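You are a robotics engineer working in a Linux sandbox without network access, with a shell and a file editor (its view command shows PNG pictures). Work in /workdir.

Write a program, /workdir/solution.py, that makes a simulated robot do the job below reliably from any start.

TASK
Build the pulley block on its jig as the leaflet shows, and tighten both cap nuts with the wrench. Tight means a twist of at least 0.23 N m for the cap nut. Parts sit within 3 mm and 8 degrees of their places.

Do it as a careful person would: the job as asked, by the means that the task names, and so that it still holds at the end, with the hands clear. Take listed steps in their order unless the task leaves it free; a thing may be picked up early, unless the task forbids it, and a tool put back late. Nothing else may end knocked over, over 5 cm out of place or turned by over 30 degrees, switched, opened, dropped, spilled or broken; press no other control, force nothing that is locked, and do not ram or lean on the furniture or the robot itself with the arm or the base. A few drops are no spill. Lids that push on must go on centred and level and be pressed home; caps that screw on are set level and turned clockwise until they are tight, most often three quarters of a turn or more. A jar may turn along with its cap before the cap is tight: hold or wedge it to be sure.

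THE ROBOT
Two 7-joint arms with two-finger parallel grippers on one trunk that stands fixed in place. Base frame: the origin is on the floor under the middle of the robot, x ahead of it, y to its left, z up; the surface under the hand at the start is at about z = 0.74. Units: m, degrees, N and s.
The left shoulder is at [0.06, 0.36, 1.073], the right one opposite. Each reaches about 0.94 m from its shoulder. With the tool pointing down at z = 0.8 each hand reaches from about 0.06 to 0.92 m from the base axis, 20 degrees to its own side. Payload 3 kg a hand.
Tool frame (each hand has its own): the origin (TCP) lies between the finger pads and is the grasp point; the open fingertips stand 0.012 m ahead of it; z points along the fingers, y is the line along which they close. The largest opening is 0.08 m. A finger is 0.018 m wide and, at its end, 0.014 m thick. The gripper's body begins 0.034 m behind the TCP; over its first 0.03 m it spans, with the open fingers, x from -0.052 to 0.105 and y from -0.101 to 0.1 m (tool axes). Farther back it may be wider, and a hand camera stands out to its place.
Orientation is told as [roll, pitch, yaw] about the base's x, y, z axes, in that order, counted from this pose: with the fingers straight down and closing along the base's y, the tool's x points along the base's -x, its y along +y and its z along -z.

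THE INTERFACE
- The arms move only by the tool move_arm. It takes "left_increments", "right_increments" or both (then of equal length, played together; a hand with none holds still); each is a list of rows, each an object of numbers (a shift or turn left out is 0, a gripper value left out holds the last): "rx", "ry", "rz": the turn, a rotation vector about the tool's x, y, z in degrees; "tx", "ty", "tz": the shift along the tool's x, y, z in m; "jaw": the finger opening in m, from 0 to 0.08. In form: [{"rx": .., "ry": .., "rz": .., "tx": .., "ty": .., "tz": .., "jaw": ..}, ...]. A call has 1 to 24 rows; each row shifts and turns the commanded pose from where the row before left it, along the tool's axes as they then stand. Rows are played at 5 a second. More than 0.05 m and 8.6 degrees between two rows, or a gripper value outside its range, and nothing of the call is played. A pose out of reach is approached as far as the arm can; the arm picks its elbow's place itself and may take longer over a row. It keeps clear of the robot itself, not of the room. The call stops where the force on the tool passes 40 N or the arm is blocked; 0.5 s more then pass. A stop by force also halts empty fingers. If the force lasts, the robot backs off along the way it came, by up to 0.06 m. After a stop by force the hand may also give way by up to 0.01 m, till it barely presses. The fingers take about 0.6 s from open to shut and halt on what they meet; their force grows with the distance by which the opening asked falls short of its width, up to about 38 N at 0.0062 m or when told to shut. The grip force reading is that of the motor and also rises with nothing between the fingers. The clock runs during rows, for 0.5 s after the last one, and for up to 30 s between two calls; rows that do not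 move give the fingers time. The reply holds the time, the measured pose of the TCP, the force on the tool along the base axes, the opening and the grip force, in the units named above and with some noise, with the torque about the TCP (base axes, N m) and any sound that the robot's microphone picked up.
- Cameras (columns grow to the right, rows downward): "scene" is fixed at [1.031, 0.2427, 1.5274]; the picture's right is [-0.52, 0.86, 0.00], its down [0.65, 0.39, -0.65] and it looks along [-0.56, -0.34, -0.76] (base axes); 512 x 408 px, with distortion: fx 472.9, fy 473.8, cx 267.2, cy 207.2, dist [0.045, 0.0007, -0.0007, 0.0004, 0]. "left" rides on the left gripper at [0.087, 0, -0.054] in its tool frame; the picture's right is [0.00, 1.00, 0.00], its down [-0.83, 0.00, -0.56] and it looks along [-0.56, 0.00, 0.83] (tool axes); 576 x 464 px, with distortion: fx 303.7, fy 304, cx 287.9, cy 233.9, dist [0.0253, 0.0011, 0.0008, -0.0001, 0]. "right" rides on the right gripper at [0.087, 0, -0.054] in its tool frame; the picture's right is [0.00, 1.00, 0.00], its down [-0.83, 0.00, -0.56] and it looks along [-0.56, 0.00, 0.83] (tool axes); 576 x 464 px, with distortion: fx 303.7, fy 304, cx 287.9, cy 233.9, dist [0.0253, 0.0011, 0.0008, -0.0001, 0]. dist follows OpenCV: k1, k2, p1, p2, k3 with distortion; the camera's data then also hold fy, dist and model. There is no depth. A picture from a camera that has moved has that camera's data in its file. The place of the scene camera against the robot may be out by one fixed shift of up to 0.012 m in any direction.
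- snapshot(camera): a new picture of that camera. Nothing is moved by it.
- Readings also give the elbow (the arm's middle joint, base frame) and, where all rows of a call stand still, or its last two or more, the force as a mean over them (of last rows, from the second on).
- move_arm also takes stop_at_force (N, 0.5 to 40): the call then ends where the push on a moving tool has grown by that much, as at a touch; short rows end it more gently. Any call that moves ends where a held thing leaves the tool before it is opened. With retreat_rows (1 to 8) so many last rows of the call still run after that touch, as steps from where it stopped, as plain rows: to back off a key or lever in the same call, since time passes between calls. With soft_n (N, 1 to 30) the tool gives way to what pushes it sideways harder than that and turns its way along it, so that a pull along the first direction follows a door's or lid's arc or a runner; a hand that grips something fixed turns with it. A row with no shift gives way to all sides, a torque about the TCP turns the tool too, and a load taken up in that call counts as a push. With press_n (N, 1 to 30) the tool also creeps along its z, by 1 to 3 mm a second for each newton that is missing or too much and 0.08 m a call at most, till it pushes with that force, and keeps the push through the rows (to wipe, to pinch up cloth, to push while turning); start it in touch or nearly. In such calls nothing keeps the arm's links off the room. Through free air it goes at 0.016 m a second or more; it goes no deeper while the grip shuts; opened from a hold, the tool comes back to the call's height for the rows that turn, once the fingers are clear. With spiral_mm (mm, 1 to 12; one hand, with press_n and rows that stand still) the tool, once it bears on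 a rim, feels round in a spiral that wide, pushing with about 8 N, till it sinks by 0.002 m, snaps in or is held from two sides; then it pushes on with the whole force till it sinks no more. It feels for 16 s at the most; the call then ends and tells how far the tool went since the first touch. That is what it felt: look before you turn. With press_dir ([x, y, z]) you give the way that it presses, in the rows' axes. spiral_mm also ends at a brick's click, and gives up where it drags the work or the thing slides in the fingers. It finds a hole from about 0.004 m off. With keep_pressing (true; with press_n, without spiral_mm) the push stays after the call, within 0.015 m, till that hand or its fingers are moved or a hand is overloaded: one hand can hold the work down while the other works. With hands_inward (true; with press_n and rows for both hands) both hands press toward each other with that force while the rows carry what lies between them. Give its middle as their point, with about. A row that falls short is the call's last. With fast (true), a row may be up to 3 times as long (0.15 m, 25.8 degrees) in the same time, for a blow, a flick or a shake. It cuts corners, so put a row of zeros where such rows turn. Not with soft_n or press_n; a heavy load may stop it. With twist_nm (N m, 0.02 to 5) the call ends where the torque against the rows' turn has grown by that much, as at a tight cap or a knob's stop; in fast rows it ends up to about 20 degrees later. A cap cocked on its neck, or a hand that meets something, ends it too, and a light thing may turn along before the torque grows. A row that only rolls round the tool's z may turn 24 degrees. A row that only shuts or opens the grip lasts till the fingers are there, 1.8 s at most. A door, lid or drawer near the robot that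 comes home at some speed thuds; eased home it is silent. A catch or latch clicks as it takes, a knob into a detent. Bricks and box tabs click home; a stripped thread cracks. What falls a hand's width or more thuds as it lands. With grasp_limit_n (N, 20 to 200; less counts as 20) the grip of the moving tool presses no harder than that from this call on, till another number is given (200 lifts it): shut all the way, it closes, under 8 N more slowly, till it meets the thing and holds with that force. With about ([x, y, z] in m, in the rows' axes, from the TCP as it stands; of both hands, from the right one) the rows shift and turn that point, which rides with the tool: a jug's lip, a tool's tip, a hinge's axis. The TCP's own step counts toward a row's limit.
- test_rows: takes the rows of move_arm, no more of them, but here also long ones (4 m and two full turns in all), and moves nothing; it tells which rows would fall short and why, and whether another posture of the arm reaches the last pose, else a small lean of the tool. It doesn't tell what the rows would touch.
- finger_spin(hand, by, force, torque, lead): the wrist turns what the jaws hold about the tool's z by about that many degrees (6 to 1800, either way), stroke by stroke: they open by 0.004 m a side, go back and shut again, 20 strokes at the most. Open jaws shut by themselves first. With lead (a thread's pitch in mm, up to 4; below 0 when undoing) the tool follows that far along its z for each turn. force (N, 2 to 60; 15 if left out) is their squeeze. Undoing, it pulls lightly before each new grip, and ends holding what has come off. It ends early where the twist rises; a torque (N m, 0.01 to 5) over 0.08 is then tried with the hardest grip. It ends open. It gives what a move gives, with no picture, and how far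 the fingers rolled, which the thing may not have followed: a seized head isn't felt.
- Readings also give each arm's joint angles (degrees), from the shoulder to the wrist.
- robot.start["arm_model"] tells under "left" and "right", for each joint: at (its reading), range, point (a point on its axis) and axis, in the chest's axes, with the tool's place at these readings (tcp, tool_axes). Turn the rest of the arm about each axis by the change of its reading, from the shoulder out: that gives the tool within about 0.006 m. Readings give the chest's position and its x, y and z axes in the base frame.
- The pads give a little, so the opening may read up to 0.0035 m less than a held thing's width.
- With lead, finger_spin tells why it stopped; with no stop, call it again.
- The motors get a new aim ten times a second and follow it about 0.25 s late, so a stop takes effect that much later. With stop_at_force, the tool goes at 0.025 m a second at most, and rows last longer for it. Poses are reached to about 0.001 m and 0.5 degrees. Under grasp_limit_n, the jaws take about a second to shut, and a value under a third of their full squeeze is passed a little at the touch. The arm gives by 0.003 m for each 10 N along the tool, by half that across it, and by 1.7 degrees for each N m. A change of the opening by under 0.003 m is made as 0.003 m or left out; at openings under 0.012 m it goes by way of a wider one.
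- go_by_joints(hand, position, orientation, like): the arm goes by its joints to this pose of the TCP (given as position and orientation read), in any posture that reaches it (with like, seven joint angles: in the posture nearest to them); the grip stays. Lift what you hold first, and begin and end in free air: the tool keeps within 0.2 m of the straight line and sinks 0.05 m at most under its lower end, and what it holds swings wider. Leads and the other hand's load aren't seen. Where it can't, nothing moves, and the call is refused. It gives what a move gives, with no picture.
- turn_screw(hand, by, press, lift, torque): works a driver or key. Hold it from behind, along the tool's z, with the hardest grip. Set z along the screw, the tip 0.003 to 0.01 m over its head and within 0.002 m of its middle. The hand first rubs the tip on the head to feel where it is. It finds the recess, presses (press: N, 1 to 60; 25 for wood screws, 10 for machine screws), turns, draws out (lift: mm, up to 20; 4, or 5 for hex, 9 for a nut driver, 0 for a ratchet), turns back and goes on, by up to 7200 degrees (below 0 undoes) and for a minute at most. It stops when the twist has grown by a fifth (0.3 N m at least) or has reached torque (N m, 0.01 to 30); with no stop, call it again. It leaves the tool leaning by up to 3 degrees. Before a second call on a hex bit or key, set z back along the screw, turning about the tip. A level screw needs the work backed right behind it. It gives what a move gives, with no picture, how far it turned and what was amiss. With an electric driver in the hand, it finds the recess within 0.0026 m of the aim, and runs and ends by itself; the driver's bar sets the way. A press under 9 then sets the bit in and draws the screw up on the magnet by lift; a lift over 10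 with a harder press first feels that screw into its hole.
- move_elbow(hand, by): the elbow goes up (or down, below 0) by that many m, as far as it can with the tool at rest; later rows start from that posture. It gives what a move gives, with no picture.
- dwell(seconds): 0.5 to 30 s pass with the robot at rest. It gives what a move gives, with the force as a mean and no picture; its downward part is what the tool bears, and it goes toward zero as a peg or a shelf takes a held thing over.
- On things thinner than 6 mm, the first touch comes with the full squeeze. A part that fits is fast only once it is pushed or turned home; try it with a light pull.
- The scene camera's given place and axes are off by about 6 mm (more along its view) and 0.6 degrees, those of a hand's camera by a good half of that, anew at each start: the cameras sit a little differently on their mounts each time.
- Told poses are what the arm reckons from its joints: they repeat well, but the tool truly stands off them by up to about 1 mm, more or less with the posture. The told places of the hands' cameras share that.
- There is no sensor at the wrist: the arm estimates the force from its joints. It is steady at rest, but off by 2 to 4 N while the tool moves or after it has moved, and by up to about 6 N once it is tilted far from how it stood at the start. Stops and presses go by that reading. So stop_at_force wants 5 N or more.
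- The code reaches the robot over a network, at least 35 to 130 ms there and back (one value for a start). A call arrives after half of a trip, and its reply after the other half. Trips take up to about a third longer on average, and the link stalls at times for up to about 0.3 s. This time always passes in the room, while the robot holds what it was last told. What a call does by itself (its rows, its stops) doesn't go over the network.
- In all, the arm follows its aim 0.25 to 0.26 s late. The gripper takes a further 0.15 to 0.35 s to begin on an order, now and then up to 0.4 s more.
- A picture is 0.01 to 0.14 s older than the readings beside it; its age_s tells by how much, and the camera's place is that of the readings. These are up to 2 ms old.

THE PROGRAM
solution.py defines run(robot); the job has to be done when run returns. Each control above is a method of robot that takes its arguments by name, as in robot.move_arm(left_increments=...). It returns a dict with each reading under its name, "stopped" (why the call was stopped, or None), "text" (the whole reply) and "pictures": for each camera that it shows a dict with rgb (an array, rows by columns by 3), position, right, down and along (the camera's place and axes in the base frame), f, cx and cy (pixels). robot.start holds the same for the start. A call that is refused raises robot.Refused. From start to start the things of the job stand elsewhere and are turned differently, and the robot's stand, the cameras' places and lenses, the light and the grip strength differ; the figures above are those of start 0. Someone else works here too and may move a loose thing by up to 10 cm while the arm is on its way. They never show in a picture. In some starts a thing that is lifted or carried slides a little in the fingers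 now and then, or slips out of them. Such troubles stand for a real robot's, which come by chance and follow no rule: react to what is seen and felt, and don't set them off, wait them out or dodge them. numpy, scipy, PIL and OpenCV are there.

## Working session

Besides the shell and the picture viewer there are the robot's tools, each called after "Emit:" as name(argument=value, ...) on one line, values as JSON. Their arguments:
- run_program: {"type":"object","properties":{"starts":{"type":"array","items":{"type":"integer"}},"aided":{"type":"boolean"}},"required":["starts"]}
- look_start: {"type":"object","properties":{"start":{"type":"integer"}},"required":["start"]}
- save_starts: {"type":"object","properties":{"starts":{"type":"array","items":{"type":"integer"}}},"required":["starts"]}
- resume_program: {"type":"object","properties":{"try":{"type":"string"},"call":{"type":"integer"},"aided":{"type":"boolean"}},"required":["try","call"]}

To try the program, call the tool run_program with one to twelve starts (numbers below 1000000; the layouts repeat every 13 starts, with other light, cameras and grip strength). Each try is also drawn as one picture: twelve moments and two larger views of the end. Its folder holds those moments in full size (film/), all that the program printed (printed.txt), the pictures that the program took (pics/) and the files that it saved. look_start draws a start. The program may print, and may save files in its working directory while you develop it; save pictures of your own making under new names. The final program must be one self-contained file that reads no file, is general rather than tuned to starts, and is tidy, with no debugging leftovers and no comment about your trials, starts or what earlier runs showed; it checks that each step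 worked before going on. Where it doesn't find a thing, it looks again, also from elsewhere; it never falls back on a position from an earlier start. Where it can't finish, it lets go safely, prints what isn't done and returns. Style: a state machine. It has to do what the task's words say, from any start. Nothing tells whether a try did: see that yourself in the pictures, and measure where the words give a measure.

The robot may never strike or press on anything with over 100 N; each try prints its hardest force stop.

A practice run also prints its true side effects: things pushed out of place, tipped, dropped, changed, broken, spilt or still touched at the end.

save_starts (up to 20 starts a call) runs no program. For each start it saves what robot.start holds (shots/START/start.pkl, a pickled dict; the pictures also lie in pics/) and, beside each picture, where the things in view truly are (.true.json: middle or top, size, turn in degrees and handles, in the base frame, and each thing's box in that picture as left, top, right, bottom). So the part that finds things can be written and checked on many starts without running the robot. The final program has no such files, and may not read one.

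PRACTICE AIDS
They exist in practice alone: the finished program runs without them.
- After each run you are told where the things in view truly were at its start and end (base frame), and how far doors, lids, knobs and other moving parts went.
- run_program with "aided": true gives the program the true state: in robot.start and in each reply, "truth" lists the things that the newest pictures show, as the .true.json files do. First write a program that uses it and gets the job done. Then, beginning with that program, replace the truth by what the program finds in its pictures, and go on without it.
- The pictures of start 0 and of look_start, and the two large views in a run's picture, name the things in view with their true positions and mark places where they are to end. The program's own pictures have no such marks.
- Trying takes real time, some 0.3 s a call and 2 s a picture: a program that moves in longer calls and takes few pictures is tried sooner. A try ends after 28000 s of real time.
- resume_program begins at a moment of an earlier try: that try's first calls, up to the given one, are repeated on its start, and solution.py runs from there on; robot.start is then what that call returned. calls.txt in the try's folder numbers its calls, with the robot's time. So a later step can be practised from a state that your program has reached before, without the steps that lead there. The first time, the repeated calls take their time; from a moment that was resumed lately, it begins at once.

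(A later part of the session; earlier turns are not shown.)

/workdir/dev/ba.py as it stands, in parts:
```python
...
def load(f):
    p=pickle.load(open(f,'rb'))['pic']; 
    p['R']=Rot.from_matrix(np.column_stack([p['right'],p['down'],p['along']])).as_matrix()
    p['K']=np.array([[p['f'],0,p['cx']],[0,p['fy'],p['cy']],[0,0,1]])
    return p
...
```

Emit:
run_program(starts=[2007,2008,2009,2010,2011])

```text
start 2007: the program ran to its end; ended at 1093 s after 332 calls; force stops 0; side effects: none; picture: runs/053_start2007/film.png
truly, at the start (base frame, m): long axle sleeve middle [0.416, -0.078, 0.758], turned 81.0 degrees; nylon sheave middle [0.768, -0.139, 0.748], turned -72.0 degrees; short collar middle [0.835, -0.1, 0.746], turned 176.0 degrees; nylon sheave middle [0.75, 0.05, 0.748], turned -40.0 degrees; short collar middle [0.542, -0.169, 0.746], turned -31.0 degrees; divider disc middle [0.554, -0.023, 0.741], turned -162.0 degrees; cheek plate middle [0.331, 0.073, 0.748], turned -179.0 degrees; lifting hook middle [0.328, -0.08, 0.747], turned -93.0 degrees; cap nut middle [0.67, -0.009, 0.748], turned 112.0 degrees; cap nut middle [0.618, 0.027, 0.748], turned 14.0 degrees; leaflet middle [0.501, -0.372, 0.873], turned -175.0 degrees; wrench middle [0.385, -0.19, 0.755], turned -180.0 degrees
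truly, at the end (base frame, m): long axle sleeve middle [0.416, -0.078, 0.758], turned 81.0 degrees; nylon sheave middle [0.768, -0.139, 0.748], turned -72.0 degrees; short collar middle [0.835, -0.1, 0.746], turned 176.0 degrees; nylon sheave middle [0.75, 0.05, 0.748], turned -40.0 degrees; short collar middle [0.66, 0.056, 0.746], turned -44.0 degrees; divider disc middle [0.554, -0.023, 0.741], turned -162.0 degrees; cheek plate middle [0.331, 0.073, 0.748], turned -179.0 degrees; lifting hook middle [0.328, -0.08, 0.747], turned -93.0 degrees; cap nut middle [0.67, -0.009, 0.748], turned 112.0 degrees; cap nut middle [0.618, 0.027, 0.748], turned 14.0 degrees; leaflet middle [0.501, -0.372, 0.873], turned -175.0 degrees
Not done: the sleeve on its stud
Not done: the first sheave on the sleeve
Not done: the disc on the sleeve
Not done: the second sheave on the sleeve
Not done: the first collar on its stud
Not done: the hook on its stud
Not done: the second collar on its stud
Not done: the cheek plate on both studs
Not done: the hook in line with the block
Not done: a cap nut over the sheaves
Not done: a cap nut over the hook
Not done: tightening the nut over the hook
Not done: tightening the nut over the sheaves
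Not done: the wrench back in its place

start 2008: the program ran to its end; ended at 1857 s after 641 calls; force stops 0; side effects: none; picture: runs/053_start2008/film.png
truly, at the start (base frame, m): long axle sleeve middle [0.729, -0.012, 0.758], turned -113.0 degrees; nylon sheave middle [0.806, 0.119, 0.748], turned 31.0 degrees; short collar middle [0.711, 0.082, 0.746], turned 77.0 degrees; nylon sheave middle [0.529, 0.218, 0.748], turned -79.0 degrees; short collar middle [0.487, -0.035, 0.746], turned -31.0 degrees; divider disc middle [0.446, 0.22, 0.748], turned -175.0 degrees; cheek plate middle [0.289, 0.182, 0.752], turned -178.0 degrees; lifting hook middle [0.288, 0.059, 0.747], turned -29.0 degrees; cap nut middle [0.607, -0.039, 0.748], turned -71.0 degrees; cap nut middle [0.624, 0.136, 0.748], turned -13.0 degrees; leaflet middle [0.609, -0.184, 0.873], turned -177.0 degrees; ignition lead boot middle [0.575, -0.413, 0.747], turned 180.0 degrees; ignition lead boot middle [0.515, -0.413, 0.747], turned 180.0 degrees
truly, at the end (base frame, m): nylon sheave middle [0.626, 0.02, 0.792], turned -149.0 degrees; nylon sheave middle [0.626, 0.02, 0.772], turned 101.0 degrees; short collar middle [0.554, 0.02, 0.77], turned -44.0 degrees; divider disc middle [0.626, 0.02, 0.782], turned 140.0 degrees; cheek plate middle [0.59, 0.02, 0.803], turned 179.0 degrees; lifting hook middle [0.516, 0.022, 0.782], turned -179.0 degrees; cap nut middle [0.554, 0.02, 0.815], turned 53.0 degrees; cap nut middle [0.626, 0.02, 0.815], turned 38.0 degrees
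tightening the nut over the hook: stopped in row 10 (right hand): the held thing left the tool; the commanded pose is now the measured one
The pulley block is built and both nuts are tight.

start 2009: the program ran to its end; ended at 2410 s after 815 calls; force stops 0; side effects: none; picture: runs/053_start2009/film.png
truly, at the start (base frame, m): long axle sleeve middle [0.864, -0.035, 0.758], turned -52.0 degrees; nylon sheave middle [0.806, 0.106, 0.748], turned -110.0 degrees; short collar middle [0.686, -0.136, 0.746], turned 122.0 degrees; nylon sheave middle [0.605, 0.116, 0.748], turned 10.0 degrees; short collar middle [0.62, 0.052, 0.746], turned 162.0 degrees; divider disc middle [0.52, 0.121, 0.747], turned 175.0 degrees; cheek plate middle [0.34, 0.085, 0.752], turned 180.0 degrees; lifting hook middle [0.449, -0.004, 0.747], turned -179.0 degrees; cap nut middle [0.546, -0.027, 0.748], turned 118.0 degrees; cap nut middle [0.263, 0.146, 0.748], turned -155.0 degrees; leaflet middle [0.491, -0.289, 0.873], turned -175.0 degrees; wrench middle [0.385, -0.14, 0.755], turned -180.0 degrees
truly, at the end (base frame, m): nylon sheave middle [0.676, -0.081, 0.792], turned 70.0 degrees; short collar middle [0.604, -0.08, 0.77], turned -12.0 degrees; nylon sheave middle [0.676, -0.081, 0.772], turned -6.0 degrees; divider disc middle [0.676, -0.081, 0.782], turned -32.0 degrees; cheek plate middle [0.64, -0.081, 0.803], turned 0.0 degrees; lifting hook middle [0.566, -0.078, 0.782], turned -178.0 degrees; cap nut middle [0.676, -0.08, 0.815], turned -172.0 degrees; cap nut middle [0.604, -0.08, 0.815], turned 59.0 degrees
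the cheek plate on both studs: stopped in row 10 (right hand): the held thing left the tool; the commanded pose is now the measured one
the cheek plate on both studs: stopped in row 14 (right hand): the held thing left the tool; the commanded pose is now the measured one
the cheek plate on both studs: stopped in row 13 (left hand): the held thing left the tool; the commanded pose is now the measured one
The pulley block is built and both nuts are tight.

start 2010: the program ran to its end; ended at 1670 s after 578 calls; force stops 0; side effects: none; picture: runs/053_start2010/film.png
truly, at the start (base frame, m): long axle sleeve middle [0.695, -0.076, 0.758], turned -53.0 degrees; nylon sheave middle [0.871, -0.13, 0.748], turned -174.0 degrees; short collar middle [0.559, -0.054, 0.746], turned 104.0 degrees; nylon sheave middle [0.708, -0.005, 0.748], turned -96.0 degrees; short collar middle [0.797, -0.033, 0.746], turned -149.0 degrees; divider disc middle [0.399, -0.078, 0.741], turned -178.0 degrees; cheek plate middle [0.34, 0.035, 0.752], turned 180.0 degrees; lifting hook middle [0.486, -0.086, 0.747], turned 91.0 degrees; cap nut middle [0.622, -0.064, 0.748], turned 51.0 degrees; cap nut middle [0.781, 0.034, 0.748], turned -81.0 degrees; leaflet middle [0.512, -0.333, 0.873], turned 178.0 degrees; ignition lead boot middle [0.565, -0.563, 0.747], turned 180.0 degrees; ignition lead boot middle [0.625, -0.563, 0.747], turned 180.0 degrees; wrench middle [0.385, -0.19, 0.755], turned -180.0 degrees
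truly, at the end (base frame, m): nylon sheave middle [0.676, -0.13, 0.792], turned 6.0 degrees; short collar middle [0.604, -0.13, 0.77], turned -79.0 degrees; nylon sheave middle [0.676, -0.13, 0.772], turned 84.0 degrees; divider disc middle [0.675, -0.131, 0.782], turned -178.0 degrees; cheek plate middle [0.64, -0.13, 0.803], turned 0.0 degrees; lifting hook middle [0.566, -0.129, 0.782], turned -178.0 degrees; cap nut middle [0.676, -0.13, 0.815], turned -73.0 degrees; cap nut middle [0.604, -0.13, 0.815], turned 63.0 degrees; leaflet middle [0.512, -0.333, 0.873], turned 178.0 degrees
The pulley block is built and both nuts are tight.

start 2011: the program ran to its end; ended at 1681 s after 599 calls; force stops 0; side effects: none; picture: runs/053_start2011/film.png
truly, at the start (base frame, m): long axle sleeve middle [0.747, -0.154, 0.758], turned -1.0 degrees; nylon sheave middle [0.712, -0.037, 0.748], turned -111.0 degrees; short collar middle [0.81, 0.04, 0.746], turned -110.0 degrees; nylon sheave middle [0.817, -0.093, 0.748], turned 71.0 degrees; short collar middle [0.726, 0.081, 0.746], turned 134.0 degrees; divider disc middle [0.506, 0.07, 0.748], turned -178.0 degrees; cheek plate middle [0.339, -0.054, 0.742], turned -171.0 degrees; lifting hook middle [0.49, -0.088, 0.747], turned -22.0 degrees; cap nut middle [0.32, -0.128, 0.748], turned 150.0 degrees; cap nut middle [0.602, 0.028, 0.748], turned 12.0 degrees; leaflet middle [0.584, -0.365, 0.873], turned -178.0 degrees; wrench middle [0.385, -0.19, 0.755], turned -180.0 degrees
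truly, at the end (base frame, m): nylon sheave middle [0.676, -0.13, 0.772], turned 159.0 degrees; nylon sheave middle [0.676, -0.13, 0.792], turned -108.0 degrees; short collar middle [0.604, -0.13, 0.77], turned 119.0 degrees; divider disc middle [0.675, -0.131, 0.782], turned 77.0 degrees; cheek plate middle [0.64, -0.13, 0.803], turned -1.0 degrees; lifting hook middle [0.565, -0.128, 0.782], turned -179.0 degrees; cap nut middle [0.604, -0.13, 0.815], turned 66.0 degrees; cap nut middle [0.676, -0.13, 0.815], turned 69.0 degrees
tightening the nut over the sheaves: the wrench has left the fingers
The pulley block is built and both nuts are tight.
```

```bash
cd /workdir; cat dev/mont.py; ls runs/053_start2007 | head; ls runs/053_start2007/pics | wc -l; ls runs/053_start2007/pics | head -6; python3 - <<'E'
import json,glob,numpy as np
for f in sorted(glob.glob('/workdir/runs/053_start2007/pics/*.json')):
    if 'true' in f: continue
    d=json.load(open(f)); p=np.array(d['position']); a=np.array(d['along']); t=(0.745-p[2])/a[2]
    print(f.split('/')[-1][:-5],np.round((p+t*a)[:2]*1e3).astype(int),int(t*1e3),end=' | ')
E
```

```text
import sys, glob, cv2, numpy as np
d = glob.glob('/workdir/runs/%s*' % sys.argv[1])[0]
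ims = []
for n in sys.argv[2:]:
    f = glob.glob(d + '/pics/%03d_*.png' % int(n))[0]
    im = cv2.resize(cv2.imread(f), (432, 348)); cv2.putText(im, n, (5, 20), 0, 0.7, (0, 0, 255), 2); ims.append(im)
while len(ims) % 4: ims.append(0 * ims[0])
cv2.imwrite('/tmp/b.png', np.vstack([np.hstack(ims[i:i + 4]) for i in range(0, len(ims), 4)]))
calls.txt
film
film.png
pics
printed.txt
solution.py
308
000_left.json
000_left.png
000_right.json
000_right.png
000_scene.json
000_scene.png
000_left [770 110] 506 | 000_right [ 741 -314] 422 | 000_scene [ 393 -100] 1102 | 007_scene [ 393 -100] 1102 | 011_left [ 685 -139] 230 | 014_left [ 680 -176] 232 | 016_left [ 644 -188] 232 | 019_left [ 620 -172] 231 | 025_right [ 671 -143] 228 | 027_right [ 673 -117] 229 | 030_right [645 -96] 228 | 032_right [ 620 -102] 228 | 035_right [353 -93] 270 | 037_right [534 -96] 271 | 040_right [ 720 -101] 271 | 042_right [904 -96] 286 | 045_right [900  76] 284 | 047_right [715  77] 277 | 050_right [533  77] 271 | 052_right [346  79] 270 | 055_right [ 549 -179] 151 | 057_right [ 549 -161] 150 | 060_right [ 533 -162] 150 | 062_right [268 -92] 264 | 065_right [453 -91] 271 | 067_right [637 -90] 271 | 069_right [815 -91] 271 | 072_right [800  71] 264 | 074_right [634  78] 269 | 076_right [449  77] 270 | 079_right [266  73] 270 | 088_left [ 518 -228] 148 | 091_left [ 512 -265] 176 | 094_left [ 480 -236] 212 | 096_left [ 517 -204] 83 | 102_left [ 522 -183] 60 | 106_left [684 102] 62 | 117_left [434 -75] 171 | 119_left [419 -97] 171 | 121_left [397 -81] 171 | 125_left [ 423 -114] 272 | 127_left [ 604 -109] 273 | 129_left [ 785 -110] 280 | 131_left [ 981 -131] 308 | 133_left [979  79] 307 | 136_left [779  74] 272 | 138_left [602  65] 273 | 140_left [424  60] 272 | 143_left [ 344 -132] 272 | 145_left [ 532 -132]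 273 | 147_left [ 716 -129] 279 | 149_left [ 908 -126] 291 | 151_left [905  43] 289 | 153_left [717  46] 272 | 156_left [535  42] 272 | 158_left [350  38] 273 | 161_left [434 -75] 171 | 163_left [419 -96] 170 | 165_left [398 -80] 171 | 167_left [ 257 -116] 272 | 169_left [ 446 -130] 272 | 171_left [ 630 -131] 272 | 174_left [ 797 -116] 267 | 176_left [806  41] 272 | 178_left [635  37] 273 | 180_left [451  38] 272 | 182_left [265  42] 271 | 185_left [ 423 -114] 272 | 187_left [ 603 -109] 271 | 189_left [ 785 -112] 280 | 191_left [ 980 -131] 308 | 193_left [979  81] 307 | 195_left [779  74] 272 | 197_left [602  65] 271 | 199_left [424  61] 273 | 202_left [433 -75] 170 | 204_left [419 -95] 170 | 206_left [397 -81] 171 | 208_left [ 347 -134] 272 | 210_left [ 531 -130] 272 | 212_left [ 715 -130] 279 | 214_left [ 908 -127] 291 | 217_left [905  44] 289 | 219_left [718  45] 273 | 221_left [535  43] 272 | 223_left [351  38] 273 | 226_left [ 256 -115] 272 | 228_left [ 447 -129] 272 | 230_left [ 630 -131] 271 | 232_left [ 797 -115] 266 | 234_left [807  41] 271 | 236_left [635  38] 272 | 238_left [452  37] 272 | 240_left [264  42] 273 | 244_left [435 -75] 171 | 246_left [419 -96] 171 | 248_left [398 -80] 171 | 251_left [ 422 -115] 272 | 253_left [ 604 -109] 273 | 255_left [ 784 -111] 279 | 257_left [ 980 -130] 307 | 259_left [981  80] 308 | 262_left [779  74] 272 | 264_left [603  66] 271 | 266_left [422  61] 273 | 269_left [ 345 -134] 272 | 271_left [ 530 -130] 272 | 273_left [ 717 -129] 281 | 275_left [ 906 -124] 289 | 277_left [904  42] 289 | 279_left [718  46] 271 | 281_left [535  43] 272 | 283_left [351  38] 272 | 286_left [435 -75] 171 | 288_left [419 -96] 170 | 290_left [397 -81] 171 | 292_left [ 256 -115] 271 | 294_left [ 448 -129] 273 | 296_left [ 631 -132] 272 | 298_left [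 797 -114] 266 | 300_left [806  42] 272 | 302_left [634  37] 273 | 304_left [452  39] 271 | 306_left [265  41] 271 | 309_left [ 424 -114] 271 | 311_left [ 604 -109] 272 | 313_left [ 785 -111] 280 | 315_left [ 981 -129] 308 | 317_left [981  80] 308 | 319_left [779  74] 272 | 321_left [602  67] 272 | 323_left [423  61] 272 | 326_left [434 -76] 171 | 328_left [419 -97] 171 | 330_left [397 -80] 171 | 332_left [ 346 -134] 272 | 334_left [ 531 -131] 273 | 336_left [ 717 -129] 279 | 338_left [ 905 -125] 288 | 340_left [905  42] 290 | 342_left [718  44] 273 | 344_left [535  42] 272 | 346_left [350  39] 272 | 349_left [ 257 -114] 271 | 351_left [ 446 -129] 272 | 353_left [ 631 -132] 272 | 355_left [ 797 -115] 266 | 357_left [805  43] 272 | 359_left [635  36] 272 | 361_left [451  37] 273 | 363_left [265  39] 273 | 367_left [435 -74] 171 | 369_left [418 -97] 171 | 371_left [397 -80] 171 | 
```

View /workdir/runs/053_start2007/film.png

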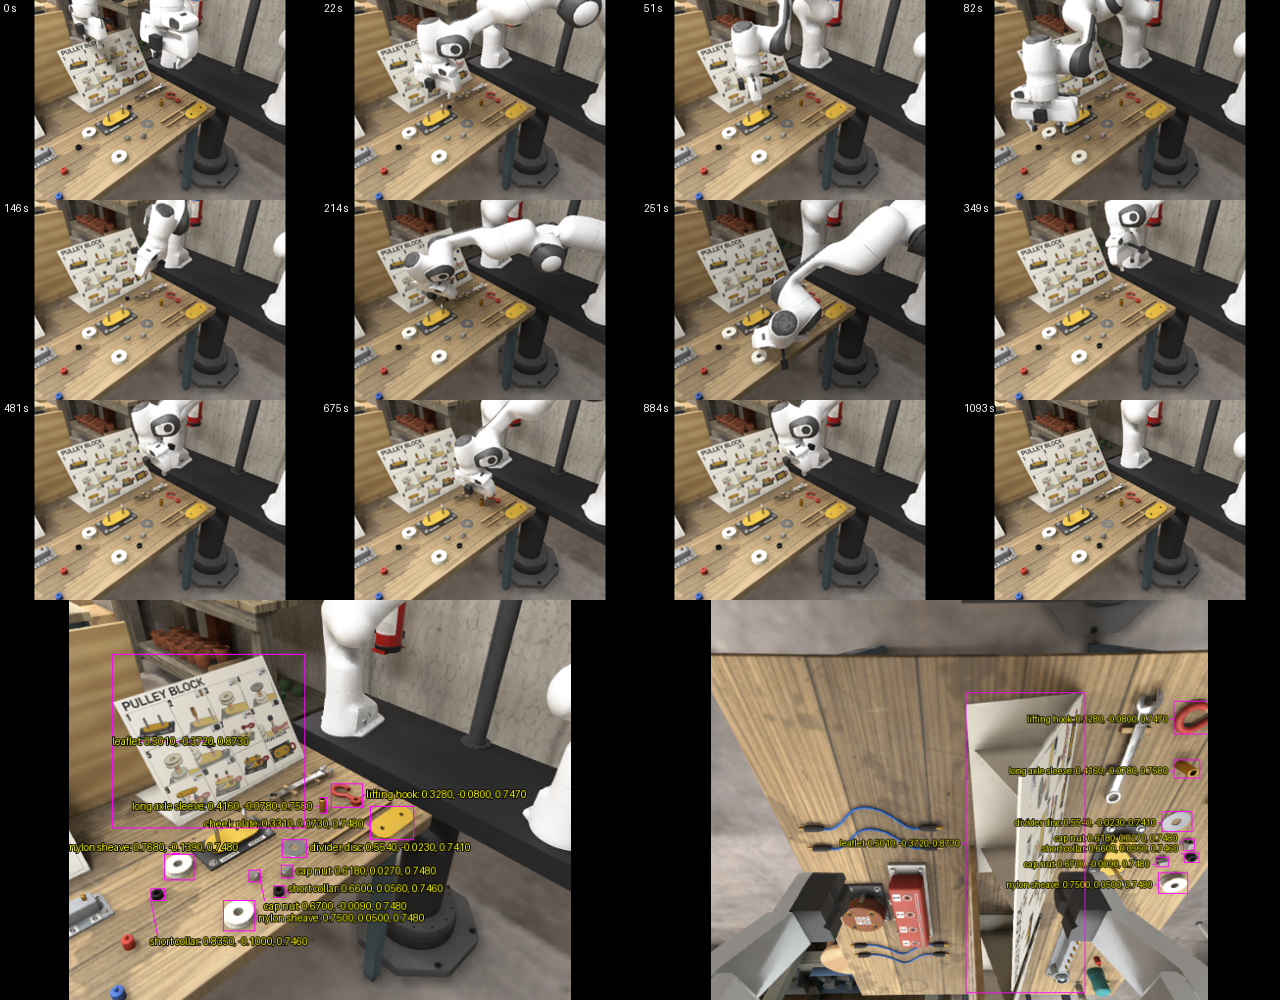

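```bash
cd /workdir && python3 dev/mont.py 053_start2007 11 25 55 57 60 117 119 121; sed -n 1,97p src/c_vision.py; sed -n '/^def sightings/,/^def strange/p' src/d_finding.py; cat runs/053_start2007/pics/117_left.json; ls dev
```

```text
# ---------------------------------------------------------------------------
# Pictures, and fitting shapes to their edges
# ---------------------------------------------------------------------------

SIGHT_STEPS = 0.7 * MM * 1.22 ** np.arange(27)


class View:
    """A picture and the pose of its camera."""

    def __init__(self, picture, camera, tool=None, opening=None, wood=None):
        self.rgb = np.asarray(picture["rgb"], np.float32)
        self.smooth = cv2.GaussianBlur(self.rgb, (0, 0), 0.8)
        self.size = np.array(self.rgb.shape[1::-1])
        self.focal = np.array([picture["f"], picture.get("fy", picture["f"])], float)
        self.centre = np.array([picture["cx"], picture["cy"]], float)
        self.lens = np.array(picture.get("dist", np.zeros(5)), float)
        self.camera, self.tool, self.opening = camera, tool, opening
        self.wood = wood    # the hue of the table in this camera, if it is known

    def pixels(self, points):
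        """Where points that are given in the camera's frame show."""
        flat = np.clip(points[..., :2] / np.maximum(points[..., 2:], 1e-3), -3, 3)
        x, y = flat[..., 0], flat[..., 1]
        k1, k2, p1, p2, k3 = self.lens
        r2 = x * x + y * y
        gain = 1 + r2 * (k1 + r2 * (k2 + r2 * k3))
        bent = np.stack([x * gain + 2 * p1 * x * y + p2 * (r2 + 2 * x * x),
                         y * gain + 2 * p2 * x * y + p1 * (r2 + 2 * y * y)], -1)
        return bent * self.focal + self.centre

    def project(self, points):
        return self.pixels(apply(inverse(self.camera), points))

    def inside(self, pixels, border=3):
        return np.all((pixels > border) & (pixels < self.size - 1 - border), axis=-1)

    def fingers(self):
        return [] if self.tool is None else fingers_at(self.tool, self.opening)

    @cached_property
    def contrast(self):
        """For each pixel, how the colour changes: the terms xx, xy, yy."""
        dx, dy = (cv2.Sobel(self.smooth, -1, *order) / 8 for order in ((1, 0), (0, 1)))
        return np.dstack([np.sum(a * b, -1) for a, b in ((dx, dx), (dx, dy), (dy, dy))])

    @cached_property
    def grain(self):
        """The change of colour per pixel that noise and wood grain make."""
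        return float(np.sqrt(np.median(self.contrast[..., 0] + self.contrast[..., 2]))) + 0.3

    @property
    def tones(self):
        """For each pixel its hue (red and blue against green) and its lightness."""
        logs = np.log(self.smooth + 10)
        return np.dstack([logs[..., 0] - logs[..., 1], logs[..., 2] - logs[..., 1], logs.mean(-1)])

    @cached_property
    def colours(self):
        """For each class of colour, how surely each pixel is of it; the wood is the reference."""
        tones, hue = self.tones, wood_hue([self]) if self.wood is None else self.wood
        unlike = np.linalg.norm(tones[..., :2] - hue, axis=-1)
        woody = unlike <= max(0.14, unlike.min())
        red, blue, light = np.moveaxis(tones - np.median(tones[woody], axis=0), -1, 0)
        wood = ramp(np.hypot(red, blue), 0.24, 0.12)
        plain = cv2.erode(np.float32(wood > 0.1), np.ones((3, 3)))
        near, far = (light - cv2.GaussianBlur(light * plain, (0, 0), blur)
                     / (cv2.GaussianBlur(plain, (0, 0), blur) + 0.01) for blur in (7, 20))
        grey = ramp(blue - red, 0.13, 0.3) * ramp(blue - red, 1.1, 0.8)
        return {"wood": wood * ramp(far, -0.85, -0.55),
                "light wood": plain * ramp(near, 0.05, 0.2),
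                "grey": grey,
                "pale": grey * ramp(far, -0.45, -0.2),
                "dark": ramp(blue - red, 0.05, 0.2) * ramp(far, -0.1, -0.4),
                "yellow": ramp(-blue, 0.1, 0.3) * ramp(red, 0.6, 0.45),
                "red": ramp(red, 0.35, 0.55)}

    def silhouette(self, bodies, grow=2):
        """A mask of where these bodies (shape, pose) show."""
        mask = np.zeros(self.rgb.shape[:2], np.uint8)
        for shape, pose in bodies:
            for corners in shape.corners:
                outline = cv2.convexHull(self.project(apply(pose, corners)).astype(np.int32))
                cv2.fillConvexPoly(mask, outline, 1)
        return cv2.dilate(mask, np.ones((2 * grow + 1,) * 2, np.uint8)) > 0


def wood_hue(views):
    """The hue of the table, from wide views: most of what is warmer than grey is its wood."""
    tones = np.vstack([view.tones[::4, ::4].reshape(-1, 3) for view in views])
    hues = tones[tones[:, 2] >= np.percentile(tones[:, 2], 25), :2]
    warmth = hues[:, 0] - hues[:, 1]
    return np.median(hues[warmth >= min(np.percentile(warmth, 3) + 0.23, warmth.max())], axis=0)


def sightings(mosaic, kind, allowed, count, least):
    """The parts of a kind that the mosaic shows, the clearest first.

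    At least this share of the edges has to show, and more where there isn't wood all around.
    """
    found = []
    for rest in kind.centred_rests:
        yaws = np.arange(0, 360 if kind.period == 360 else 180,
                         min(np.degrees(6 * MM / kind.reach), 30)) if kind.shows_yaw(rest) else [0]
        for seed, score in mosaic.matches(kind.shape, rest, kind.colour, kind.level, yaws, allowed, 0.22,
                                          count + (3 if kind.reach < SMALL else 1), alone=True):
            views = mosaic.views_of(kind.shape, seed)
            pose, share = best_fit(views, kind, seed, mosaic.screens, 9 * MM)
            fill, wood = colouring(views, kind, pose, mosaic.screens)
            part = Part(kind, pose)
            foot = np.array([[*part.middle[:2], TABLE + 3 * MM]])
            has_room = all(shape.distance(apply(inverse(at), foot)) > -MM for shape, at in mosaic.screens)
            if (share > least + max(0.95 - wood, 0) / 2 and fill > 0.3 and has_room
                    and value_at(allowed, part.middle)):
                found.append((1.5 * share + score / 2 + wood, part))
    return [part for _, part in sorted(found, key=lambda entry: -entry[0])]


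def find_parts(mosaic, kinds, allowed):
    """Looks for one part for each of these kinds, and covers in the mosaic those it finds."""
    parts = []
    for kind in filter(kinds.count, KINDS):
        if kind.reach < SMALL:
            bulky = np.uint8(mosaic.map("wood", 8 * MM, unseen=1.0) < 0.5)
            allowed = allowed & (cv2.dilate(cv2.erode(bulky, np.ones((17, 17))), np.ones((21, 21))) == 0)
        chosen = []
        for part in sightings(mosaic, kind, allowed, kinds.count(kind), kind.far_share):
            if all(np.linalg.norm(part.middle - other.middle) > 0.018 for other in parts + chosen):
                chosen.append(part)
        chosen = chosen[:kinds.count(kind)]
        mosaic.cover([part.body for part in chosen])
        parts += chosen
    return parts


def strange_heights(mosaic, allowed, unknown=False):
{"position": [0.3785, -0.084, 0.9065], "right": [-0.1603, 0.9871, -0.0005], "down": [0.9316, 0.1514, 0.3306], "along": [0.3263, 0.0525, -0.9438], "f": 303.7, "cx": 287.9, "cy": 233.9, "fy": 304.0, "dist": [0.0253, 0.0011, 0.0008, -0.0001, 0], "model": "radial", "age_s": 0.041}ba.py
base.py
base2.py
bench0.pkl
bench1.pkl
bench10.pkl
bench11.pkl
bench12.pkl
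bench2.pkl
bench3.pkl
bench4.pkl
bench5.pkl
bench6.pkl
bench7.pkl
bench8.pkl
bench9.pkl
dry.py
dry2.py
dry3.py
e1.py
e10.py
e11.py
e2.py
e3.py
e4.py
e5.py
e6.py
e7.py
e8.py
e9.py
fallen_test.py
fcases.pkl
fcases.py
feval.py
feval.sh
fshow.py
hk.py
hook.py
insp.py
jj.py
jn.py
lg.sh
lib.py
m0.py
m1.py
m2.py
m3.py
m4.py
m5.py
m6.py
m7.py
mk.sh
mkbench.py
mont.py
plan_test.py
res.py
rt.py
show.py
solution_053.py
src_044
src_047
src_049
src_053
st.py
sub.py
surv2.py
survey_test.py
sv.py
swv.py
t1.py
t2.py
t3.py
t4.py
t5.py
t6.py
tones.py
x1.py
x2.py
x3.py
x4.py
x5.py
x6.py
```

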